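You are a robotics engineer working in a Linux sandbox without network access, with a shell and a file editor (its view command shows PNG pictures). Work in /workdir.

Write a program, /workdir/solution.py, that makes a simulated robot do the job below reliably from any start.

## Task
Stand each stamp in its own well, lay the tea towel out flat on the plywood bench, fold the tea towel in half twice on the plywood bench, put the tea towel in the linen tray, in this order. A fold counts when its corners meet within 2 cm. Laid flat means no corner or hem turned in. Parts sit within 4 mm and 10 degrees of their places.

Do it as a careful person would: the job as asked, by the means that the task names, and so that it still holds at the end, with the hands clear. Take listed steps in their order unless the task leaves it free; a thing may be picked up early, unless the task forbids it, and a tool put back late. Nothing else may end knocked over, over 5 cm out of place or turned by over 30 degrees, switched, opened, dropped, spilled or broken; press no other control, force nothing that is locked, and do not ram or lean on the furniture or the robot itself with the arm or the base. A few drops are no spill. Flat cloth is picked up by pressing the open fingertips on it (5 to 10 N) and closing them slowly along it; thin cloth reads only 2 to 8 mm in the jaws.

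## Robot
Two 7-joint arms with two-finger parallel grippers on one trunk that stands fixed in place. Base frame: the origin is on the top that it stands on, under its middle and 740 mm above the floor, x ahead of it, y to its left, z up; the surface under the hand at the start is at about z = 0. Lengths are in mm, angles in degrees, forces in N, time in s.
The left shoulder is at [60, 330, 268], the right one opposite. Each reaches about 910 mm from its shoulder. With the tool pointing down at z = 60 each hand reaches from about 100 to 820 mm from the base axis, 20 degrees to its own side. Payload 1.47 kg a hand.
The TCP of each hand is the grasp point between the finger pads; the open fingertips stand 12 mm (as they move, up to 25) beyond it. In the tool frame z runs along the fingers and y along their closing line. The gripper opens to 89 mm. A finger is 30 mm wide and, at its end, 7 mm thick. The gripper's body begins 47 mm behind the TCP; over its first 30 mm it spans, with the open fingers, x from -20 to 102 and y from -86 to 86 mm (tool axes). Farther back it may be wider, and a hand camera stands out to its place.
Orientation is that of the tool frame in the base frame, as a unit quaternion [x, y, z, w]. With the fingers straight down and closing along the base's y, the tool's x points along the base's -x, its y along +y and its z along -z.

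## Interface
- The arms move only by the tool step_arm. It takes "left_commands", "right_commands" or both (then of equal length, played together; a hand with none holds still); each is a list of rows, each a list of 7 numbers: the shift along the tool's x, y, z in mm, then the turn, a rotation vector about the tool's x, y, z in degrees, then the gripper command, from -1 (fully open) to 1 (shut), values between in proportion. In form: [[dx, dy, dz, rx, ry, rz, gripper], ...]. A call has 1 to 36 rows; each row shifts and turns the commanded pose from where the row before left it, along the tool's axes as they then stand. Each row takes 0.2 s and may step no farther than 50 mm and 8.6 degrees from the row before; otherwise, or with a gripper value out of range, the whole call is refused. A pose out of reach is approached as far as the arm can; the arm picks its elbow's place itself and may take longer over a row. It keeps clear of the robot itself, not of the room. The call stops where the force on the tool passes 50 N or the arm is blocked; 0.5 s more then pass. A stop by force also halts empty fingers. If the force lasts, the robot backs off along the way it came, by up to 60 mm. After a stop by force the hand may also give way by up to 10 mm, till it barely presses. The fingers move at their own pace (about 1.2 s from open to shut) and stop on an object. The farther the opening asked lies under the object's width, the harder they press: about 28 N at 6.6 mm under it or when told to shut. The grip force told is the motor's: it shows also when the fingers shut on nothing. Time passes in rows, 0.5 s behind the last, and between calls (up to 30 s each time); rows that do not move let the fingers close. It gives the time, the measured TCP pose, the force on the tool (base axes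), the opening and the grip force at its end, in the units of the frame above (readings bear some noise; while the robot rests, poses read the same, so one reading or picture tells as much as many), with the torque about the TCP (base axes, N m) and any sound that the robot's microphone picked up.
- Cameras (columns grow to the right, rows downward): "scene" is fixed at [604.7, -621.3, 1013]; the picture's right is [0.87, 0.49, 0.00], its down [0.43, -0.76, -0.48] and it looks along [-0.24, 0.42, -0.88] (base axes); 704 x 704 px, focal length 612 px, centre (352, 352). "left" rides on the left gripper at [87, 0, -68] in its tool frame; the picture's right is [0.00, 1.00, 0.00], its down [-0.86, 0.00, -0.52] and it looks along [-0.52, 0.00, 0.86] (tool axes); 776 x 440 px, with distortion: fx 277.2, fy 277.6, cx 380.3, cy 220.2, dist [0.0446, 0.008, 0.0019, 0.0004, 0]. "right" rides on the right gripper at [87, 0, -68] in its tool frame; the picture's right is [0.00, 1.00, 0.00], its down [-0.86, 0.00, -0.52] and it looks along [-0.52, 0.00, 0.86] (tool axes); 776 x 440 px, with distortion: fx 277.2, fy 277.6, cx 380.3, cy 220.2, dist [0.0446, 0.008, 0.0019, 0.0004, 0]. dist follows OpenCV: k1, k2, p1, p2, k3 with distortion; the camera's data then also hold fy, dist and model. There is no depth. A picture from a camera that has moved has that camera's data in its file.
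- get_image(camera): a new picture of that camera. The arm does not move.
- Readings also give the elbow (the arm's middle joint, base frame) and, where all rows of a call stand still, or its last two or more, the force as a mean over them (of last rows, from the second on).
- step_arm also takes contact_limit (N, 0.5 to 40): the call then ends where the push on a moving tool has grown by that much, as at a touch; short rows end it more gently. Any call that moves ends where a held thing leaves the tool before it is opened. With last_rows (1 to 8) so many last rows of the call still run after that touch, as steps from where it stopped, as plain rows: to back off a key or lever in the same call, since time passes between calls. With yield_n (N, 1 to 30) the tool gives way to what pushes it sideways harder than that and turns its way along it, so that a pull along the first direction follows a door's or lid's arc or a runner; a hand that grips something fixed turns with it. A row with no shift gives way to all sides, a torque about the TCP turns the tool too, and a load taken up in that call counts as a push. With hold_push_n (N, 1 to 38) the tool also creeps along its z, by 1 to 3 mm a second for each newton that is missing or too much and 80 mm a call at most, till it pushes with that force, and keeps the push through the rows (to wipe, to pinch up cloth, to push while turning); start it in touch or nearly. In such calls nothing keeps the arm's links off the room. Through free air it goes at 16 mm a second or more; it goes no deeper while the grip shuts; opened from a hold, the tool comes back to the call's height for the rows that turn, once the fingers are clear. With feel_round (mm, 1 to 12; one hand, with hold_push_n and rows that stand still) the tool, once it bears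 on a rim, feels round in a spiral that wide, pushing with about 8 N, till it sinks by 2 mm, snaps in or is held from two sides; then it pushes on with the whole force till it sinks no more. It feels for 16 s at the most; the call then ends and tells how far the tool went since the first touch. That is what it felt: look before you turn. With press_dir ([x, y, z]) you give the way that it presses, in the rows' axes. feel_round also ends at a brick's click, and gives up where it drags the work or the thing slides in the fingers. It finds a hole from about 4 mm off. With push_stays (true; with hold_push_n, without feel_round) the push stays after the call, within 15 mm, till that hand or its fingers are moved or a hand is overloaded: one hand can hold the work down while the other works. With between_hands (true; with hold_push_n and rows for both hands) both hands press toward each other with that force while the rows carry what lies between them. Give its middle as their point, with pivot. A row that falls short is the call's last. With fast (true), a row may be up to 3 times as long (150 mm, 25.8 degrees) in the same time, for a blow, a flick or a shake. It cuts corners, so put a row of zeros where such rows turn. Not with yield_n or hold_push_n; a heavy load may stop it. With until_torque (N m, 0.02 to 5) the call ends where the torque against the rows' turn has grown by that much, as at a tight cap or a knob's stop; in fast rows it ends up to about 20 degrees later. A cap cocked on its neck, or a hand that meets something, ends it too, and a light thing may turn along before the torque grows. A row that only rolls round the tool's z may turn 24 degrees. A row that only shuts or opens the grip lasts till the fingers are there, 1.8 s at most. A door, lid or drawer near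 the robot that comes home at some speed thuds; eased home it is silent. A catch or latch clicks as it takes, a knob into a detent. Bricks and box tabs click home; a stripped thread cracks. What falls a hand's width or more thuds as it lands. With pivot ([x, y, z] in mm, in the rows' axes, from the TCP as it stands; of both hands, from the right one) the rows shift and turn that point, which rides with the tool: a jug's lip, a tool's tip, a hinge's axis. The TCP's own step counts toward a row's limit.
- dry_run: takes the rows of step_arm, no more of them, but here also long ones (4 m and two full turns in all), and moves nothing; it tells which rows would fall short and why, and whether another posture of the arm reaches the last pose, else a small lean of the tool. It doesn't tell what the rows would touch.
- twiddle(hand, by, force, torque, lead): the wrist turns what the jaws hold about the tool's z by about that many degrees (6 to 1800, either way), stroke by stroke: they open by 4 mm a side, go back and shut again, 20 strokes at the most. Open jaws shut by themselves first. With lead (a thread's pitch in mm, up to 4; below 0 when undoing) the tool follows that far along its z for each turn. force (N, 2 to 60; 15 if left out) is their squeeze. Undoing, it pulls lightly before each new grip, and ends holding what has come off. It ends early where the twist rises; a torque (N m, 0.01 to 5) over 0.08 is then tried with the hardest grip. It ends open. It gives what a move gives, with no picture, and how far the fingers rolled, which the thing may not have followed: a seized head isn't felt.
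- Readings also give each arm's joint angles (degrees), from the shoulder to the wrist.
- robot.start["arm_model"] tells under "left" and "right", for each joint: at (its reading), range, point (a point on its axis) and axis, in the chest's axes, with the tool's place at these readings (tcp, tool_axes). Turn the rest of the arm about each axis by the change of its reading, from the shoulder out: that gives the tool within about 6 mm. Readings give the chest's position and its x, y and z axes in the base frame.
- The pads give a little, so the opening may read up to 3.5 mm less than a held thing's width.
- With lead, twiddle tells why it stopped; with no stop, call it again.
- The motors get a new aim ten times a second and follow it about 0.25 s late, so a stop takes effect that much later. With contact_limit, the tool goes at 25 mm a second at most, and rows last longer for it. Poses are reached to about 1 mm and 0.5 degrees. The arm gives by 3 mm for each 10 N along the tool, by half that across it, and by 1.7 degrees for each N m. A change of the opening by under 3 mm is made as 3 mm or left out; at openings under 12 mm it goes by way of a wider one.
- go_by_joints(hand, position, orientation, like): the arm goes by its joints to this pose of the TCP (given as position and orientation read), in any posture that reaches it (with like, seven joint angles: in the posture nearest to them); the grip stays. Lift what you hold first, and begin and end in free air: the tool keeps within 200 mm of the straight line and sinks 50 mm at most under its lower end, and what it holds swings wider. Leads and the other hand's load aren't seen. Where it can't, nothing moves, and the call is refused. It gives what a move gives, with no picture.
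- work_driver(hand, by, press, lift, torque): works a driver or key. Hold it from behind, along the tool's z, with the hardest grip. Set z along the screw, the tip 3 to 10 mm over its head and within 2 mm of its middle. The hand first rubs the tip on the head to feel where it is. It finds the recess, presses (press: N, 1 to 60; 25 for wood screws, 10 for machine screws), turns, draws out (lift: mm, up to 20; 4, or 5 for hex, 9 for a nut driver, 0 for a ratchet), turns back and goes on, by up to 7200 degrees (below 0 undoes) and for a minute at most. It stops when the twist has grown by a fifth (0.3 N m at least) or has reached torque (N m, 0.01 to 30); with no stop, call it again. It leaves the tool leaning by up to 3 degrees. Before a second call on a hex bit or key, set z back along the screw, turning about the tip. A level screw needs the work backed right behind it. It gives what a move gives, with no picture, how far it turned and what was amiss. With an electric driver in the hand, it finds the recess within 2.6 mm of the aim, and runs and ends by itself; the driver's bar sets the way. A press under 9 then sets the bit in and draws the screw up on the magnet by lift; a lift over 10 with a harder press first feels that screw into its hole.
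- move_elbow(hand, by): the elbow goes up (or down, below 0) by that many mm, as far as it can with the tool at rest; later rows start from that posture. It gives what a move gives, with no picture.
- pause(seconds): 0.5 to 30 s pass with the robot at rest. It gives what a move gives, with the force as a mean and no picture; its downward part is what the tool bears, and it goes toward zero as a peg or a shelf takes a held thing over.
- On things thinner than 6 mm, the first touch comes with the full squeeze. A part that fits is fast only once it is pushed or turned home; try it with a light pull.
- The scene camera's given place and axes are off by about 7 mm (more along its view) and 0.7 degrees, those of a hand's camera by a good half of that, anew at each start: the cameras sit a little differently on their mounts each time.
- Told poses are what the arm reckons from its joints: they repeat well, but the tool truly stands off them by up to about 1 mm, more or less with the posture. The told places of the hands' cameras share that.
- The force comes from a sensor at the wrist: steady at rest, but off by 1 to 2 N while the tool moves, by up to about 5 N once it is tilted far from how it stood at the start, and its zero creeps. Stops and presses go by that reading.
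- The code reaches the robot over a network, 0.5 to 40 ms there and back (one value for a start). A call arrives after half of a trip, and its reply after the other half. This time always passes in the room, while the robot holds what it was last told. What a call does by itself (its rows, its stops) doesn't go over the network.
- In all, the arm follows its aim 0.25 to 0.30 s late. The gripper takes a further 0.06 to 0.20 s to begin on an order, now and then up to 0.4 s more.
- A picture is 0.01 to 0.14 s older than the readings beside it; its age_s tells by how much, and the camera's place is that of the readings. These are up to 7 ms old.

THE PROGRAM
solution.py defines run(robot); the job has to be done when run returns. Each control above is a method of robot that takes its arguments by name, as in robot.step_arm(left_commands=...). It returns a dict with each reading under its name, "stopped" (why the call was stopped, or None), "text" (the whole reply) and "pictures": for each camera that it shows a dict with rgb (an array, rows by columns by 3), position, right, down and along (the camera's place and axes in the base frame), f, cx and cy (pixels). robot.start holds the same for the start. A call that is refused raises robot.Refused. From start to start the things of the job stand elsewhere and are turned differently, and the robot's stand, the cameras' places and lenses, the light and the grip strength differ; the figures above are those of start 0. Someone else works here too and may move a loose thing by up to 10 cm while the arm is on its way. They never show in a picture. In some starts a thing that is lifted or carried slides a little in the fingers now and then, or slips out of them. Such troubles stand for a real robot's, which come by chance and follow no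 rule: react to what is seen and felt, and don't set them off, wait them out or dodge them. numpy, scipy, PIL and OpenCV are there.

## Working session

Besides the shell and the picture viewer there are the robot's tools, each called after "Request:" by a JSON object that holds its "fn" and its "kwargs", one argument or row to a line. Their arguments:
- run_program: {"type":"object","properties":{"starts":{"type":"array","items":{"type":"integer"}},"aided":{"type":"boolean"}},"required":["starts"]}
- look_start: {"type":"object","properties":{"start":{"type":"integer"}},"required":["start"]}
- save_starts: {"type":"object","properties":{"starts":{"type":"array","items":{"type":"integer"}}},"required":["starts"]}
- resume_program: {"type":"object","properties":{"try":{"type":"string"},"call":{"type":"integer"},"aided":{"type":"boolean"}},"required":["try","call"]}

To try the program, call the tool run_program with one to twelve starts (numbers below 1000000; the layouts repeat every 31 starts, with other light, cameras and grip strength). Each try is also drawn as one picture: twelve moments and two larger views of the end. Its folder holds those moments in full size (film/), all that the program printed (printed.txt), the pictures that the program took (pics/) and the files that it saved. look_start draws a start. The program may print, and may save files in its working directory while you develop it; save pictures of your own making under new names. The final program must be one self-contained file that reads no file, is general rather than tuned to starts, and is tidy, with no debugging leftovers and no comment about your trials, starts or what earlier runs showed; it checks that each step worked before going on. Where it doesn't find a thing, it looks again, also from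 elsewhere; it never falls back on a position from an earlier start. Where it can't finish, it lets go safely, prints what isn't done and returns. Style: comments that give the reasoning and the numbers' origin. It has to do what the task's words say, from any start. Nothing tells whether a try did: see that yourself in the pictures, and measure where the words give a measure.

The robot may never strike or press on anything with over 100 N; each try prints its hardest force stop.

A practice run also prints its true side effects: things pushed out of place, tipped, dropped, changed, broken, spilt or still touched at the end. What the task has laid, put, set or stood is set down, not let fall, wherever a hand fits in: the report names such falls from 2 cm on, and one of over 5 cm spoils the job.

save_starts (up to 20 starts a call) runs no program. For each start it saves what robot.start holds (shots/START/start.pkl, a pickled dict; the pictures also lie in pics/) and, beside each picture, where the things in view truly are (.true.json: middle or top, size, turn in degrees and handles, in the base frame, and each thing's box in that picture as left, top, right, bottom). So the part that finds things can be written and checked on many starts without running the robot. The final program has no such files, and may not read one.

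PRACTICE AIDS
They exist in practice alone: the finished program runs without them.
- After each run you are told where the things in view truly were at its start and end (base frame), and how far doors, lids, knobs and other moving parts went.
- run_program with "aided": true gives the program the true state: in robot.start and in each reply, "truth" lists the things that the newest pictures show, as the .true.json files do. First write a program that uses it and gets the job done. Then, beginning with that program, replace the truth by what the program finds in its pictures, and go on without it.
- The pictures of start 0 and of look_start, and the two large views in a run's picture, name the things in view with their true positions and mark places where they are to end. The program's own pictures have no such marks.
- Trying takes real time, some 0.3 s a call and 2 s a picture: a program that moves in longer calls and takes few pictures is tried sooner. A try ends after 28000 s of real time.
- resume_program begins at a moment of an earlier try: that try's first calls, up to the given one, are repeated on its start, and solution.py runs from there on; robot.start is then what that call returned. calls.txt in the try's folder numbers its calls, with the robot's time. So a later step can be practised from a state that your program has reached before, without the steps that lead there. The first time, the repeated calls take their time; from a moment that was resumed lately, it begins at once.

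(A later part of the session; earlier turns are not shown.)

View /workdir/v/a.jpg

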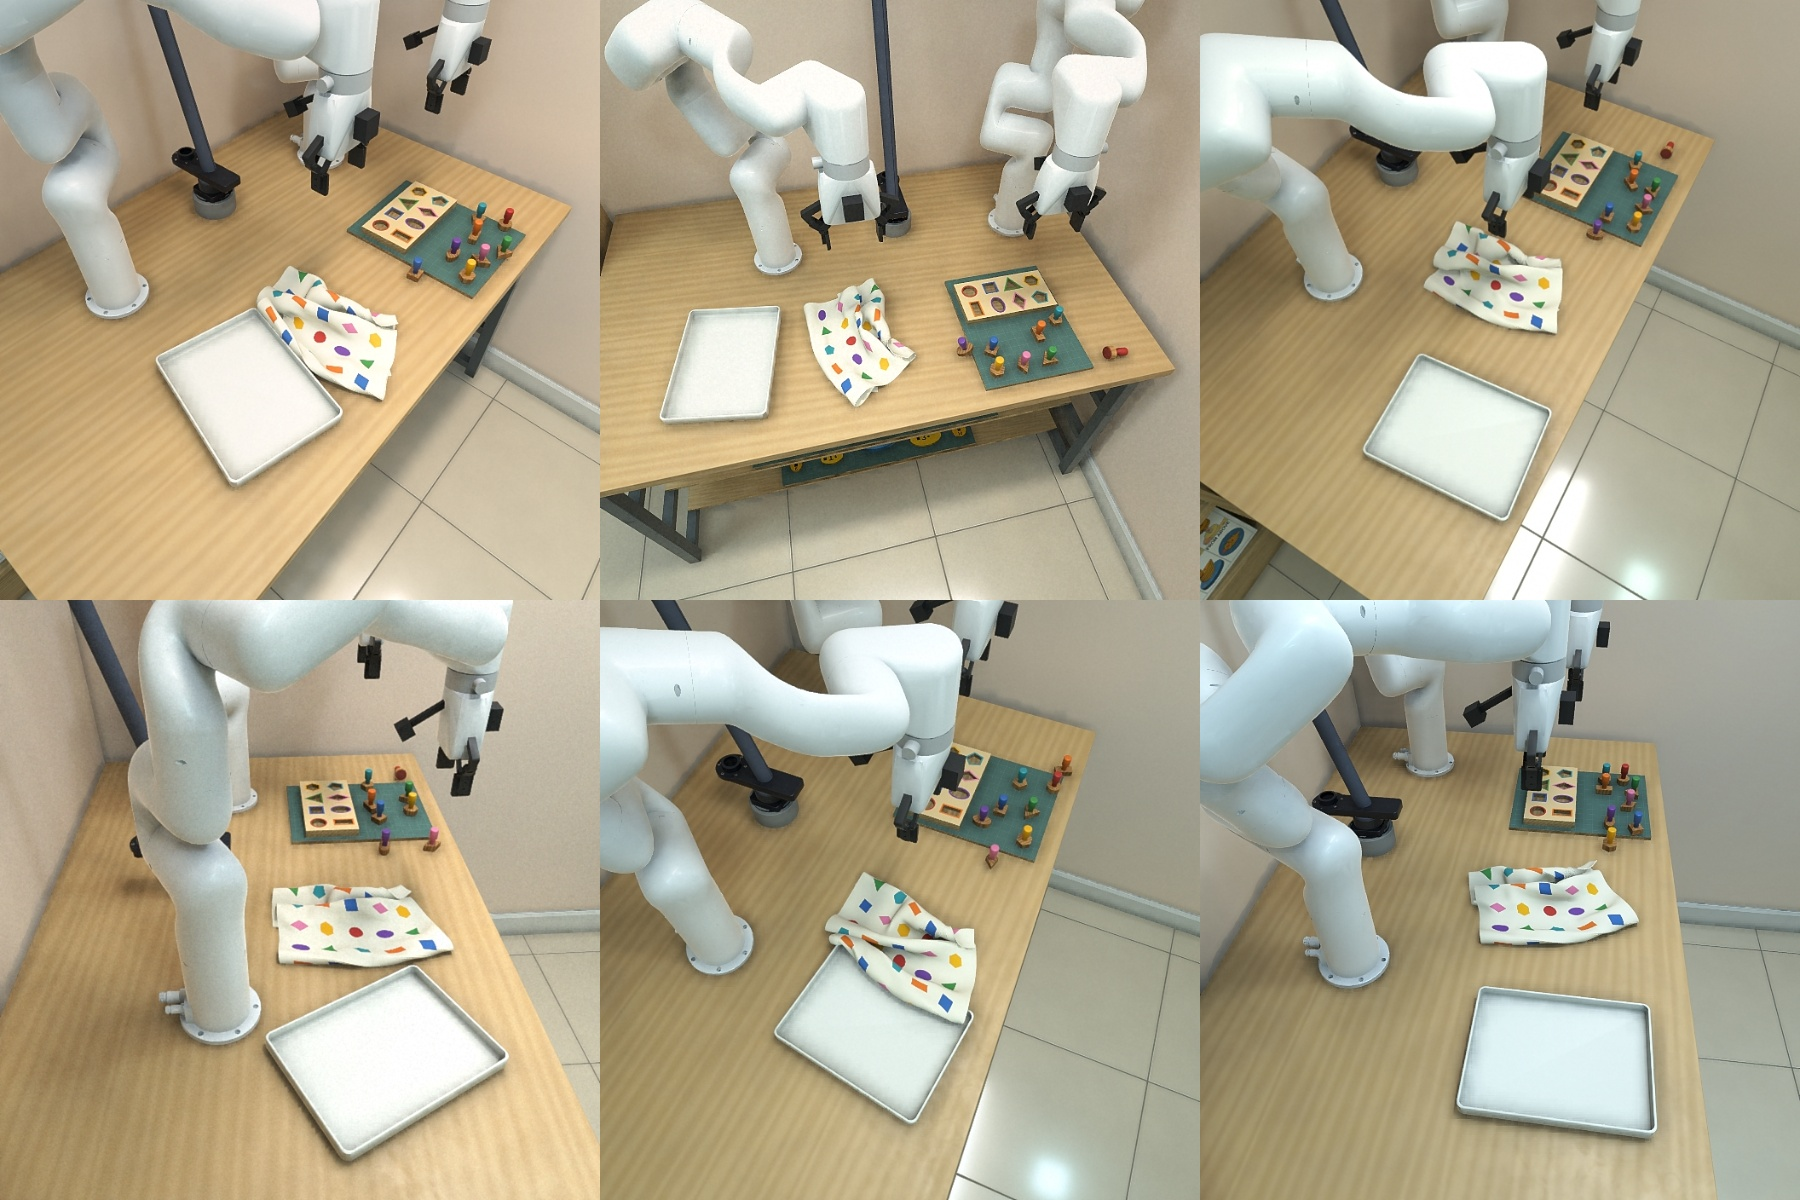

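```bash
cd /workdir; wc -l src/*; cat src/00_head.py src/05_debug.py src/10_geom.py
```

```text
     3 src/00_head.py
    49 src/05_debug.py
   101 src/10_geom.py
   166 src/20_view.py
   140 src/30_holder.py
   240 src/40_stamp.py
   210 src/50_arms.py
   389 src/60_stamps.py
   328 src/70_towel.py
   231 src/75_cloth.py
   394 src/80_job.py
    22 src/90_main.py
  2273 total
import cv2
import numpy as np
from scipy.spatial.transform import Rotation
import pickle, time  #DBG
np.set_printoptions(precision=1, suppress=True, linewidth=200)  #DBG
LOG, NOTES, TRUTH = [], [], {}  #DBG
def note(*a): NOTES.append(" ".join(map(str, a)))  #DBG
def say(*a): note(*a); print(*a)  #DBG
def remember(**k): LOG[-1].update(k)  #DBG
def picture(arms, c): arms.robot.get_image(camera=c)  #DBG
def trace(arms, hands): note("     t", arms.now["time"], "#%d" % arms.robot.calls, *["%s%s w%s F%s E%s" % (h[0], np.round(arms.pose(h)[:6], 1).tolist(), arms.width(h), arms.force(h).tolist(), np.int32(arms.now[h + "_elbow"]).tolist()) for h in hands], arms.now["stopped"] or "")  #DBG
def compare(s):  #DBG
    t = TRUTH.get(NAMES[s.k] + " stamp")  #DBG
    if t: note("  truth", NAMES[s.k], s.point([-5.25 * (s.k == 2), 0, 26]) - t["centre"], t["tilt"], round(s.tilt), round(nearest(bearing(s.axes[:, 0]) - t["yaw"] - [0, 0, 30, 30, 90, 90, 90, -18][s.k], 0, SYMMETRY[s.k]), 1))  #DBG
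class Spy:  #DBG
    def __init__(self, r): self.r, self.start, self.Refused, self.calls, self.last = r, r.start, r.Refused, 0, r.start  #DBG
    def __getattr__(self, name):  #DBG
        def call(**k):  #DBG
            self.calls += 1  #DBG
            out = getattr(self.r, name)(**k)  #DBG
            if name == "get_image":  #DBG
                T = {t["name"]: t for t in out.get("truth") or []}  #DBG
                TRUTH.update(T)  #DBG
                pic = dict(out["pictures"][k["camera"]])  #DBG
                pic["rgb"] = cv2.imencode(".png", np.ascontiguousarray(pic["rgb"]), [cv2.IMWRITE_PNG_COMPRESSION, 1])[1]  #DBG
                LOG.append(dict(cam=k["camera"], pic=pic, truth=T, call=self.calls, now={a: b for a, b in self.last.items() if a not in ("pictures", "truth", "arm_model")}))  #DBG
                note("     pic", len(LOG) - 1, k["camera"])  #DBG
            elif name != "dry_run": self.last = out  #DBG
            return out  #DBG
        return call  #DBG
    def save(self):  #DBG
        pickle.dump(LOG, open("log.pkl", "wb")); open("notes.txt", "w").write("\n".join(NOTES) + "\n")  #DBG
X = dict(over=372, lead=(12, 14), tests=((), ()), late=0.5, tol=5, skew=0.5)  #DBG
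def tw(tag, **k):  #DBG
    t = TRUTH.get("tea towel"); remember(tag=tag, **k); note("  TRUTH", tag, t and (t["lies_open"], t["top_z"], np.int32(t["own_corners"]).tolist()))  #DBG
def snap(arms, tag, cam): picture(arms, cam); tw(tag)  #DBG
def gaps():  #DBG
    t = TRUTH.get("tea towel")  #DBG
    if t: c = np.array(t["own_corners"]); return [int(np.linalg.norm(c[i] - c[j])) for i, j in ((0, 1), (2, 3), (0, 3), (1, 2), (0, 2), (1, 3))]  #DBG
def I(a): return str(np.int32(np.round(a)).tolist()).replace(" ", "")  #DBG
def own4(): return np.array(TRUTH["tea towel"]["own_corners"] if "tea towel" in TRUTH else np.zeros((4, 3)), float)  #DBG
def arcs(job):  #DBG
    c = own4(); d = c[:, 0] - job.front; c[:, 0] = np.where((d > -3) & (c[:, 2] < 0), np.hypot(d, c[:, 2] - 1), d); return c  #DBG
def near_true(job, points, low=0):  #DBG
    c = arcs(job) + [job.front, 0, 0]; c[:, 0] += 999 * low * (c[:, 2] > 40); return np.array([c[np.linalg.norm(c[:, :2] - p, axis=1).argmin(), :2] for p in points])  #DBG
def order(job, far, near): c = own4(); X["order"] = [np.linalg.norm(c[:, :2] - p, axis=1).argmin() for p in (near[0], far[0], far[1], near[1])]  #DBG
def jaws(arms):  #DBG
    for h in (LEFT, RIGHT): j = (own4() - arms.tip(h)) @ tool_axes(arms.pose(h)); note("EXP jaws", h[0], arms.width(h), I(j[np.linalg.norm(j, axis=1) < 70]))  #DBG
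def report(job, tag, u, v):  #DBG
    c = (arcs(job) if tag == "F1" else own4())[X["order"]]; c = np.column_stack([c[:, :2] @ np.array([u, v]).T, c[:, 2]])  #DBG
    if tag == "F1": say("EXP F1 left", I(c[1] - c[0]), "right", I(c[2] - c[3]))  #DBG
    else: say("EXP", tag, "D", I(c[0] - c[1]), "A", I(c[2] - c[1]), "B", I(c[3] - c[1]), "MAX", gaps() and max(gaps()))  #DBG


# ---------------------------------------------------------------- geometry

def unit(v):
    v = np.asarray(v, float)
    return v / np.maximum(np.linalg.norm(v, axis=-1, keepdims=True), 1e-9)


def heading(deg):
    return np.array([np.cos(np.radians(deg)), np.sin(np.radians(deg))])


def bearing(v):
    return float(np.degrees(np.arctan2(v[1], v[0])))


def nearest(angle, to, period=360.0):
    """The angle, shifted by whole periods, that lies nearest to another."""
    return to + (angle - to + period / 2) % period - period / 2


def turned(points, deg):
    c, s = heading(deg)
    return np.asarray(points, float) @ np.array([[c, s], [-s, c]])


def at_height(points, z):
    points = np.asarray(points, float)
    return np.concatenate([points, np.broadcast_to(z, points.shape[:-1])[..., None]], -1)


def spin(vector):
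    """Rotation matrix of a rotation vector in degrees."""
    return cv2.Rodrigues(np.radians(np.asarray(vector, float)))[0]


def ring(count, rx, ry, first=0.0):
    a = np.radians(first + np.arange(count) * 360.0 / count)
    return np.stack([rx * np.cos(a), ry * np.sin(a)], -1)


def rectangle(length, width):
    return np.array([[1, 1], [-1, 1], [-1, -1], [1, -1]]) * [length / 2, width / 2]


def grown(polygon, by):
    """A convex, counter-clockwise polygon with every side moved outward."""
    side = unit(np.roll(polygon, -1, 0) - polygon)
    after = np.stack([side[:, 1], -side[:, 0]], -1)
    before = np.roll(after, 1, 0)
    return polygon + by * (after + before) / (1 + (after * before).sum(1, keepdims=True))


def along_edges(starts, ends, step):
    """Points about a step apart on straight edges: points, directions, edge numbers."""
    counts = np.maximum(1, np.round(np.linalg.norm(ends - starts, axis=1) / step)).astype(int)
    edge = np.repeat(np.arange(len(counts)), counts)
    share = (np.arange(len(edge)) - (np.cumsum(counts) - counts)[edge] + 0.5) / counts[edge]
    span = (ends - starts)[edge]
    return starts[edge] + share[:, None] * span, unit(span), edge


def outline(polygon, step):
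    return along_edges(polygon, np.roll(polygon, -1, 0), step)[:2]


def box_distance(points, box):
    """Distance from points to a box (middle, yaw, size) seen from above; below 0 inside it."""
    middle, yaw, size = box
    over = np.abs(turned(np.asarray(points)[..., :2] - middle, -yaw)) - np.asarray(size) / 2
    return np.linalg.norm(np.maximum(over, 0), axis=-1) + np.minimum(over.max(-1), 0)


def within(points, polygon, margin=0.0):
    """Which points lie in a convex, counter-clockwise polygon that has grown by `margin`."""
    side = unit(np.roll(polygon, -1, 0) - polygon)
    offset = points[..., None, :] - polygon
    return (offset[..., 0] * side[:, 1] - offset[..., 1] * side[:, 0]).max(-1) < margin


def hull_of(points):
    """Numbers of the points that form their convex hull, counter-clockwise."""
    return cv2.convexHull(np.float32(points), returnPoints=False).ravel()


def crossing(origins, directions):
    """The point nearest to several rays."""
    flat = [np.eye(3) - np.outer(d, d) for d in directions]
    return np.linalg.lstsq(np.concatenate(flat), np.concatenate([f @ o for f, o in zip(flat, origins)]),
                           rcond=None)[0]


def solve(residuals, start, rounds=3):
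    """Gauss-Newton on a few parameters that are all of the order of mm and degrees."""
    x = np.array(start, float)
    for _ in range(rounds):
        r = residuals(x)
        jacobian = np.stack([(residuals(x + 0.01 * e) - r) / 0.01 for e in np.eye(len(x))], 1)
        x -= np.linalg.solve(jacobian.T @ jacobian + 1e-4 * np.eye(len(x)), jacobian.T @ r)
    return x
```

```bash
cd /workdir; cat src/50_arms.py src/75_cloth.py
```

```text
# ---------------------------------------------------------------- the arms

LEFT, RIGHT = "left", "right"
SHOULDER = {LEFT: np.array([60.0, 330.0]), RIGHT: np.array([60.0, -330.0])}
SHOULDER_HEIGHT = 268.0
WRIST, WRIST_OFFSET = 247.0, 76.0  # the wrist's bend lies that far behind the TCP and beside the tool's axis
DOWN = np.diag([-1.0, 1.0, -1.0])  # the tool's axes with the fingers straight down, at yaw 0
WIDE = 89.0                        # the gripper's full opening
TIP = 24.5                         # from the TCP to the ends of nearly shut fingers
CAMERA = np.array([87.0, 0.0, -68.0])  # the hand camera in the tool's axes


class Trouble(Exception):
    """A step didn't go as planned. The caller looks again and tries anew."""


def pose(point, yaw, opening, pitch=0.0, roll=0.0):
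    """A hand's pose as seven numbers that can be interpolated. The camera looks along the yaw's
    heading from behind the fingers; a pitch above 0 leans the hand over with the camera on top."""
    return np.array([*point, yaw, pitch, roll, opening], float)


def tool_axes(p):
    return Rotation.from_euler("ZYX", p[3:6], degrees=True).as_matrix() @ DOWN


def pose_of(position, axes, about_yaw, opening):
    yaw, pitch, roll = Rotation.from_matrix(axes @ DOWN).as_euler("ZYX", degrees=True)
    return pose(position, nearest(yaw, about_yaw), opening, pitch, roll)


def changed(p, z=None, opening=None, up=0.0, back=0.0):
    """A pose at another height or opening, raised, or drawn back along the fingers."""
    p = p.copy()
    p[:3] += np.array([0, 0, up]) - back * tool_axes(p)[:, 2]
    p[2] = p[2] if z is None else z
    p[6] = p[6] if opening is None else opening
    return p


def finger_length(opening):
    """From the TCP to the fingertips, which swing on an arc as they close."""
    return 12 + (TIP - 11.5) * np.sqrt(max(1 - (opening / WIDE) ** 2, 0))


def easy_yaw(hand, point):
    """The yaw at which the wrist is in the middle of its 175 degrees to either side."""
    return bearing(np.asarray(point)[:2] - SHOULDER[hand]) - 180


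def tip_pose(hand, tip, yaw, opening, lean=(0.0, 0.0), level=False):
    """The pose with the fingertips at a point. The hand's top leans by `lean` (degrees toward x and y), and
    by as much more as the arm needs: upper arm and forearm make 649 mm, the elbow folds no tighter than
    to 245 mm, and with a high wrist nearer than 300 mm it would stick out behind, at the wall.
    With `level` the hand only leans so that both fingertips stay equally high."""
    away = tip[:2] - SHOULDER[hand]
    toward = heading(yaw) if level else unit(away) if np.linalg.norm(away) > 450 else heading(0)
    for more in sorted(range(-40, 41), key=abs):
        axes = spin(np.cross([0, 0, 1], [*lean + more * toward, 0])) @ tool_axes(pose([0, 0, 0], yaw, 0))
        wrist = tip - (TIP + WRIST) * axes[:, 2] - [*SHOULDER[hand], SHOULDER_HEIGHT]
        along = wrist @ axes[:, 2]
        stretch = np.hypot(np.sqrt(wrist @ wrist - along ** 2) - WRIST_OFFSET, along)
        if np.hypot(*wrist[:2]) > 245 + 55 * ramp(wrist[2], 0, 180) and stretch < 635:
            break
    return pose_of(tip - TIP * axes[:, 2] + [0, 0, 15 * abs(axes[2, 0])], axes, yaw, opening)


class Arms:
    """Both arms, moved by poses. step_arm counts from the pose last commanded, and its readings
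    scatter by 0.3 mm, so that pose is kept here and only drawn a little toward each reading."""

    def __init__(self, robot):
        self.robot, self.now = robot, robot.start
        self.mount = {hand: np.zeros(6) for hand in SHOULDER}
        self.poses = {hand: self.reading(hand, self.width(hand)) for hand in SHOULDER}

    def width(self, hand):
        return self.now[hand + "_gripper_width"]

    def force(self, hand):
        return np.array(self.now[hand + "_force"], float)

    def pose(self, hand):
        return self.poses[hand].copy()

    def tip(self, hand):
        return changed(self.pose(hand), back=-TIP)[:3]

    def reading(self, hand, opening):
        """The measured pose, with the yaw counted on through full turns as the wrist has it."""
        position = self.now[hand + "_position"]
        wrist = self.now[hand + "_joint angles"][6] * (1 if hand == LEFT else -1)
        axes = Rotation.from_quat(self.now[hand + "_orientation"]).as_matrix()
        return pose_of(position, axes, easy_yaw(hand, position) + wrist, opening)

    def step(self, paths, **options):
        """One call of step_arm. Returns None on arrival, or else why it ended early."""
        self.now = self.robot.step_arm(
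            **{hand + "_commands": self.rows(hand, path) for hand, path in paths.items()}, **options)
        ended, pressing = self.now["stopped"], "hold_push_n" in options
        for hand, path in paths.items():
            off = self.reading(hand, path[-1][6]) - path[-1]
            off[3] = off[3] if abs(off[3]) < 270 else nearest(off[3], 0)
            if not (ended or pressing) and (np.linalg.norm(off[:3]) > 8 or np.abs(off[3:6]).max() > 5):
                ended = "the %s arm fell short" % hand
            self.poses[hand] = path[-1] + off * (1.0 if ended or pressing else 0.25)
        trace(self, paths)  #DBG
        return ended

    def rows(self, hand, poses):
        here = self.pose(hand)
        position, axes, rows = here[:3], tool_axes(here), []
        for p in poses:
            shift = (p[:3] - position) @ axes
            turn = Rotation.from_matrix(axes.T @ tool_axes(p)).as_rotvec(degrees=True)
            shift *= 49.5 / max(49.5, np.linalg.norm(shift))
            turn *= 8.55 / max(8.55, np.linalg.norm(turn))
            rows.append(np.round([*shift, *turn, np.clip(1 - 2 * p[6] / WIDE, -1, 1)], 4).tolist())
            position, axes = position + axes @ shift, axes @ spin(turn)
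        return rows

    def between(self, paths, step):
        """Rows of all these hands' poses, up to `step` mm and a row's turn apart."""
        points = np.array([[self.pose(hand), *path] for hand, path in paths.items()]).swapaxes(0, 1)
        poses = []
        for start, change in zip(points, np.diff(points, axis=0)):
            rows = int(np.ceil(max(1, np.linalg.norm(change[:, :3], axis=1).max() / step,
                                   np.abs(change[:, 3:6]).sum(1).max() / 8.4) - 1e-6))
            poses += [start + change * (row + 1) / rows for row in range(rows)]
        return np.array(poses)

    def move(self, paths, step=45.0, **options):
        """Take one hand or both through lists of poses, at up to `step` mm a row.
        Returns None on arrival, or else why the move ended early."""
        poses = self.between(paths, step)
        for first in range(0, len(poses), 35):
            part = poses[first:first + 35]
            if not options:
                part = np.concatenate([part, part[-1:]])  # a row of rest lets the late arm catch up
            ended = self.step({hand: part[:, i] for i, hand in enumerate(paths)}, **options)
            if ended and not self.now["stopped"]:  # an arm that only lagged gets there with a second call
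                note("     short", self.now["text"][:200].replace("\n", " "))  #DBG
                here = np.array([self.pose(hand) for hand in paths])
                part = part[np.abs(part - here)[..., :6].sum((1, 2)).argmin():]
                ended = self.step({hand: part[:, i] for i, hand in enumerate(paths)}, **options)
            if ended:
                return ended
        return None

    def raise_elbow(self, hand):
        """As the wrist turns, the elbow drifts sideways, toward the walls. At its highest it is back in line."""
        here = self.pose(hand)
        reach = (here[:3] - WRIST * tool_axes(here)[:, 2])[:2] - SHOULDER[hand]
        aside = turned(self.now[hand + "_elbow"][:2] - SHOULDER[hand], -bearing(reach))[1]
        if abs(aside) > 50:
            before = self.now[hand + "_elbow"]  #DBG
            self.now = self.robot.move_elbow(hand=hand, by=150)
            note("     elbow", hand, int(aside), before, self.now[hand + "_elbow"], self.reading(hand, here[6]) - here, self.now["time"])  #DBG

    def wound(self, hand):
        """An elbow that has swung round the shoulder leaves the first and third joints turned against each other."""
        return abs(self.now[hand + "_joint angles"][2]) > 55

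    def unwind(self, hand, aim):
        """Go by the joints to an upright pose, in the posture that has the elbow above the shoulder."""
        easy, sign = easy_yaw(hand, aim), 1 if hand == LEFT else -1
        try:
            self.now = self.robot.go_by_joints(
                hand=hand, position=aim[:3].tolist(), orientation=Rotation.from_matrix(tool_axes(aim)).as_quat().tolist(),
                like=[-sign * (easy + 180), -10, 0, 120, 0, 70, sign * (aim[3] - easy)])
        except self.robot.Refused as refusal:
            say("EXP refused", refusal)  #DBG
            return
        self.poses[hand] = self.reading(hand, self.pose(hand)[6])
        note("EXP unwound", hand, self.now[hand + "_joint angles"]); trace(self, [hand])  #DBG

    def go(self, paths, step=45.0):
        """A move through free air, which has to arrive. A long turn is made in parts, for the elbow's sake."""
        poses = self.between(paths, step)
        turning = np.abs(np.diff(poses[..., 3], axis=0)).max(1).sum() if len(poses) > 1 else 0
        for part in np.array_split(poses, int(turning // 110) + 1):
            for i, hand in enumerate(paths):
                if np.abs(part[:, i] - self.pose(hand))[:, :4].max() > 50:
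                    self.raise_elbow(hand)
            stopped = self.move({hand: part[:, i] for i, hand in enumerate(paths)}, step)
            if stopped:
                raise Trouble(stopped)

    def grip(self, openings, **options):
        """Move only the fingers; such a row lasts till they are there."""
        self.step({hand: [changed(self.pose(hand), opening=opening)] for hand, opening in openings.items()},
                  **options)

    def travel(self, hand, aim, height):
        """Up to a height that clears everything, across, and down to a pose."""
        here = self.pose(hand)
        self.go({hand: [changed(here, z=max(here[2], height)), changed(aim, z=max(aim[2], height)), aim]})

    def look(self, hand):
        """A picture of the hand's camera, in which the places of its own fingers are known."""
        view = View(self.robot.get_image(camera=hand)["pictures"][hand], self.mount[hand])
        here, half = self.pose(hand), self.width(hand) / 2
        tip = finger_length(2 * half)
        for side in (-1, 1):
            finger = [[x, side * y, z] for x in (-15, 15) for y, z in
                      ((half, tip), (half + 9, tip), (half, -30), (half + 30, -30))]
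            view.cover(here[:3] + finger @ tool_axes(here).T)
        return view


# ---------------------------------------------------------------- the hands on cloth

SIDE = {LEFT: 1, RIGHT: -1}
PARKED = {LEFT: pose([400, 220, 300], -240, WIDE), RIGHT: pose([380, -430, 380], -200, WIDE)}


def pair_at(middle, deg, span):
    return middle + np.outer([0.5, -0.5], span * heading(deg))


def corner_pose(hand, place, z, lean, roll=0.0, tilt=0.0, turn=0.0):
    """A shut hand that leans in from its own side, to hold a corner by its two faces. At roll 0 one finger
    lies above the other; at roll 90 the cloth hangs straight down from them. The tilt swings the hand's
    top ahead, and the turn is about the vertical."""
    yaw = -180 - SIDE[hand] * roll
    axes = (spin([0, 0, turn]) @ spin([0, tilt, 0]) @ spin([-SIDE[hand] * lean, 0, 0])
            @ tool_axes(pose([0, 0, 0], yaw, 0)))
    return pose_of(at_height(place, z) - TIP * axes[:, 2], axes, yaw + turn, 0.0)


def opened(p, opening):
    """A leaning pose at another opening, with the lower fingertip still where it was."""
    axes = tool_axes(p)
    shift = [0, np.sign(axes[2, 1]) * (opening - p[6]) / 2, finger_length(p[6]) - finger_length(opening)]
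    return changed(p + [*axes @ shift, 0, 0, 0, 0], opening=opening)


def share_out(pair, end):
    """Which hand takes which of two points, with which yaw, so that they can go on to lie side by side
    round `end`. The cameras face away from each other, unless there is room for one between the hands."""
    span, options = np.linalg.norm(pair[0] - pair[1]), []
    for left, right in (pair, pair[::-1]):
        points, bar = {LEFT: left, RIGHT: right}, bearing(left - right)
        turn = nearest(90 - bar, 0)
        for inward in (None, LEFT, RIGHT) if span > 215 else (None,):
            cost, yaws = abs(turn) / 60 + max(abs(turn) - 125, 0) + 0.2 * bool(inward), {}
            for hand, point in points.items():
                first, last = easy_yaw(hand, point), easy_yaw(hand, end + [0, SIDE[hand] * span / 2])
                yaws[hand] = nearest(bar + 180 * ((hand == LEFT) != (hand == inward)), (first + last - turn) / 2)
                wrist = max(abs(yaws[hand] - first), abs(yaws[hand] + turn - last))
                lean = tip_pose(hand, at_height(point, 0.0), yaws[hand], 0, level=True)[4]
                cost += max(wrist - 155, 0) + wrist / 200 + abs(lean) / 8
            options.append((cost, points, yaws))
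    return min(options, key=lambda option: option[0])[1:]


class Cloth:
    """Three ways to move cloth: slide it under open fingertips, pinch up a ridge of it, or take two corners
    by their faces. Only the last leaves the hems as they are, and it needs them to stick out over an edge."""

    def __init__(self, arms):
        self.arms, self.yaws, self.bar, self.by_corners = arms, {}, 0.0, False

    def tips(self):
        return np.array([self.arms.tip(hand)[:2] for hand in SIDE])

    def span(self):
        return np.linalg.norm(np.subtract(*self.tips()))

    @staticmethod
    def way_up(hand, start):
        """Poses that lead off the cloth, then up and away from the robot, where the elbows have room."""
        x, y, z = changed(start, back=-TIP)[:3]
        return [changed(start, up=30 * (z < 30))] + [
            tip_pose(hand, np.array([max(x, ahead), y, max(z, height)]), start[3], start[6])
            for ahead, height in ((200, 90), (360, 190))]

    def park(self, hands):
        """Out of the way; one after the other where one stands ahead of the other."""
        for hand in hands:
            if self.arms.wound(hand):
                self.arms.move({hand: [changed(self.arms.pose(hand), z=max(self.arms.pose(hand)[2], 170))]})
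                self.arms.unwind(hand, PARKED[hand])
        ways = {hand: self.way_up(hand, self.arms.pose(hand)) + [PARKED[hand]] for hand in hands
                if np.abs(self.arms.pose(hand) - PARKED[hand]).max() > 10}
        if len(ways) > 1 and np.subtract(*self.tips())[1] > 180:
            return self.arms.go(ways)
        for hand in sorted(ways, key=lambda one: -ways[one][0][0]):
            self.arms.go({hand: ways[hand]})

    def hover(self, grips):
        """Bring the hands to 30 mm above these poses, the one nearer to the robot first."""
        self.park([hand for hand in SIDE if hand not in grips or len(grips) > 1])
        for hand in sorted(grips, key=lambda one: grips[one][0]):
            self.arms.go({hand: self.way_up(hand, grips[hand])[::-1]})
            self.arms.raise_elbow(hand)

    def press(self, grips, force):
        self.arms.move({hand: [changed(grip, up=2)] for hand, grip in grips.items()}, 6.0, contact_limit=force - 1)
        self.arms.step({hand: [self.arms.pose(hand)] * 4 for hand in grips}, hold_push_n=force)

    def check_hold(self, hands):
        note("EXP hold", [self.arms.width(hand) for hand in hands])  #DBG
        if min(self.arms.width(hand) for hand in hands) < 1.0:  # one layer reads 1.5 mm at the least
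            raise Trouble("the fingers didn't get hold of the tea towel")

    # ---- sliding

    def slide(self, points, yaw, opening, layers, legs, marks):
        """Press on the cloth and slide it as one piece, by legs of a shift and a turn about the points' middle.
        Cloth holds to the pads better than to the wood, so 5 N do. `marks` are the shapes as last seen."""
        middle = np.mean(list(points.values()), 0)

        def poses(motion):
            return {hand: tip_pose(hand, at_height(middle + motion[:2] + turned(point - middle, motion[2]),
                                                   layers * LAYER + finger_length(opening) - TIP - 2),
                                   yaw + motion[2], opening, level=True) for hand, point in points.items()}

        done = np.zeros(3)
        grips = poses(done)
        self.hover(grips)
        hand = next(iter(points))
        shapes = whole_shapes(self.arms.look(hand), layers)
        stayed, moved = (len(pairs_of(Sheet([0, 0], 0, 1), marks, shapes, reach)[0]) for reach in (16, 80))
        tw("hover", marks=marks, layers=layers, mount=self.arms.mount[hand]); note("EXP hover", stayed, moved, len(shapes))  #DBG
        if stayed <= moved / 2 and X.get("strict"):
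            raise Trouble("the tea towel is no longer where it was")
        self.press(grips, 5)
        deeper = {hand: self.arms.pose(hand)[2] - grips[hand][2] for hand in points}
        for leg in np.array(legs, float):
            rows = int(np.clip(max(np.linalg.norm(leg[:2]) / 6, abs(leg[2]) / 5), 2, 32))
            stations = [poses(done + leg * min(row / rows, 1)) for row in range(1, rows + 3)]
            ended = self.arms.step({hand: [changed(station[hand], up=deeper[hand]) for station in stations]
                                    for hand in points}, hold_push_n=5)
            if ended:
                raise Trouble(ended)
            done += leg
            for hand in points:
                deeper[hand] = self.arms.pose(hand)[2] - stations[-1][hand][2]
                self.arms.raise_elbow(hand)
        self.arms.move({hand: [changed(self.arms.pose(hand), up=32)] for hand in points}, 10.0)

    # ---- by ridges

    def take_ridges(self, points, yaws):
        """Gather 45 mm of cloth into a ridge, pressing with 7 N; that works anywhere on the towel."""
        grips = {hand: tip_pose(hand, at_height(points[hand], 0.0), yaws[hand], 45, level=True) for hand in points}
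        self.hover(grips)
        self.press(grips, 7)
        self.yaws, self.bar = dict(yaws), bearing(np.subtract(*self.tips()))
        self.arms.grip({hand: 0.0 for hand in points}, hold_push_n=7)
        self.check_hold(points)

    def lead(self, stations, step=20.0, **options):
        """Lead two ridges through stations of both places and a height. The hands turn with the line between them."""
        paths = {hand: [] for hand in SIDE}
        for places, z in stations:
            turn = nearest(bearing(places[0] - places[1]) - self.bar, 0)
            self.bar += turn
            for hand, place in zip(SIDE, places):
                self.yaws[hand] += turn
                paths[hand].append(tip_pose(hand, at_height(place, z), self.yaws[hand], 0.0))
        if options:
            self.arms.move(paths, step, **options)
        else:
            self.arms.go(paths, step)

    def drop_ridges(self):
        self.arms.step({hand: [changed(self.arms.pose(hand), opening=opening) for opening in (10, 20, 30, 30, 30)]
                        for hand in self.yaws})
        self.arms.move({hand: [changed(self.arms.pose(hand), up=30)] for hand in self.yaws}, 10.0)
        self.yaws = {}

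    # ---- by corners

    def reach_out(self, corners):
        """Hands above and outside two corners. From there the cameras look back at the towel."""
        self.arms.go({hand: [changed(self.arms.pose(hand), z=max(self.arms.pose(hand)[2], 130)),
                             tip_pose(hand, at_height(corner + [-50, 70 * SIDE[hand]], 130.0), -180, 75, [0, 25 * SIDE[hand]])]
                      for hand, corner in zip(SIDE, corners)}, 30.0)

    def take_corners(self, x, sides, bite):
        """The open jaws go down beside two corners that stick out over the bench's edge, then in round them.
        The lower finger, from 46 mm down, scoops up a corner that droops; the upper one shuts on it."""
        def through(*stations):
            return {hand: [opened(corner_pose(hand, [x, y + SIDE[hand] * out], z, 55), opening)
                           for out, z, opening in stations] for hand, y in zip(SIDE, sides)}

        self.arms.go(through((20, 45, 75)), 30.0)
        if self.arms.move(through((20, -46, 75)), 12.0, contact_limit=6):
            raise Trouble("a hand met the bench on its way to a corner")
        self.arms.go(through((-bite, -46, 75)), 8.0)
        self.arms.move(through((-bite, -12, 45), (-bite, -2, 22), (-bite, 0, 12), (-bite, 0, 0)), 4.0)
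        self.arms.grip({hand: 0.0 for hand in SIDE})
        self.by_corners = True
        snap(self.arms, "held", "scene"); jaws(self.arms)  #DBG
        self.check_hold(SIDE)

    def carry(self, stations, step, **options):
        """Carry two corners through stations of both places, then the height and angles of corner_pose."""
        rows = np.array([[*np.ravel(places), *rest, 0, 0, 0][:9] for places, *rest in stations], float)
        rows = np.vstack([rows[:1]] + [np.linspace(a, b, int(np.abs(b - a)[5:].sum() / 20) + 2)[1:]
                                       for a, b in zip(rows, rows[1:])])
        for hand in SIDE:
            self.arms.raise_elbow(hand)
        ended = self.arms.move({hand: [corner_pose(hand, row[2 * i:2 * i + 2], *row[4:]) for row in rows]
                                for i, hand in enumerate(SIDE)}, step, **options)
        if ended and not options:
            raise Trouble(ended)
        self.check_hold(SIDE)

    def drop_corners(self, opening):
        """Lift the upper fingers, and draw the hands off along their own length, so that nothing is dragged."""
        self.arms.step({hand: [opened(changed(self.arms.pose(hand), opening=3), opening)] * 4 for hand in SIDE})
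        self.by_corners = False
        self.arms.move({hand: [changed(self.arms.pose(hand), back=44)] for hand in SIDE}, 6.0)
        self.arms.move({hand: [changed(self.arms.pose(hand), up=70)] for hand in SIDE}, 20.0)

    # ---- after a mishap

    def give_up_hold(self, place):
        """Lower what is still held onto the bench round a place, open, and rise. A towel that hangs by one
        corner is 100 mm longer, so it first goes higher, to clear the front edge."""
        hands = list(SIDE) if self.by_corners else list(self.yaws)
        tips = np.array([self.arms.tip(hand) for hand in hands])
        if any(self.arms.width(hand) > 1 for hand in hands) and tips[:, 2].max() > 55:
            top, ends = tips[:, 2].max(), tips[:, :2] - tips[:, :2].mean(0) + place
            top = min(top + 100, 530) if top > 250 else top
            for places, z in ((tips[:, :2], top), (ends + [130, 0], top), (ends + [60, 0], top / 2), (ends, 35)):
                self.arms.move({hand: [corner_pose(hand, point, z, 50, 80, -25 * ramp(z, 250, 450)) if self.by_corners
                                       else tip_pose(hand, at_height(point, z), self.arms.pose(hand)[3], 0.0)]
                                for hand, point in zip(hands, places)}, 20.0)
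        if hands:
            self.arms.grip({hand: 40.0 for hand in hands})
        self.yaws, self.by_corners = {}, False
        low = [hand for hand in SIDE if self.arms.tip(hand)[2] < 100]
        if low:
            self.arms.move({hand: [changed(self.arms.pose(hand), back=44),
                                   changed(self.arms.pose(hand), back=44, up=70)] for hand in low}, 15.0)
```

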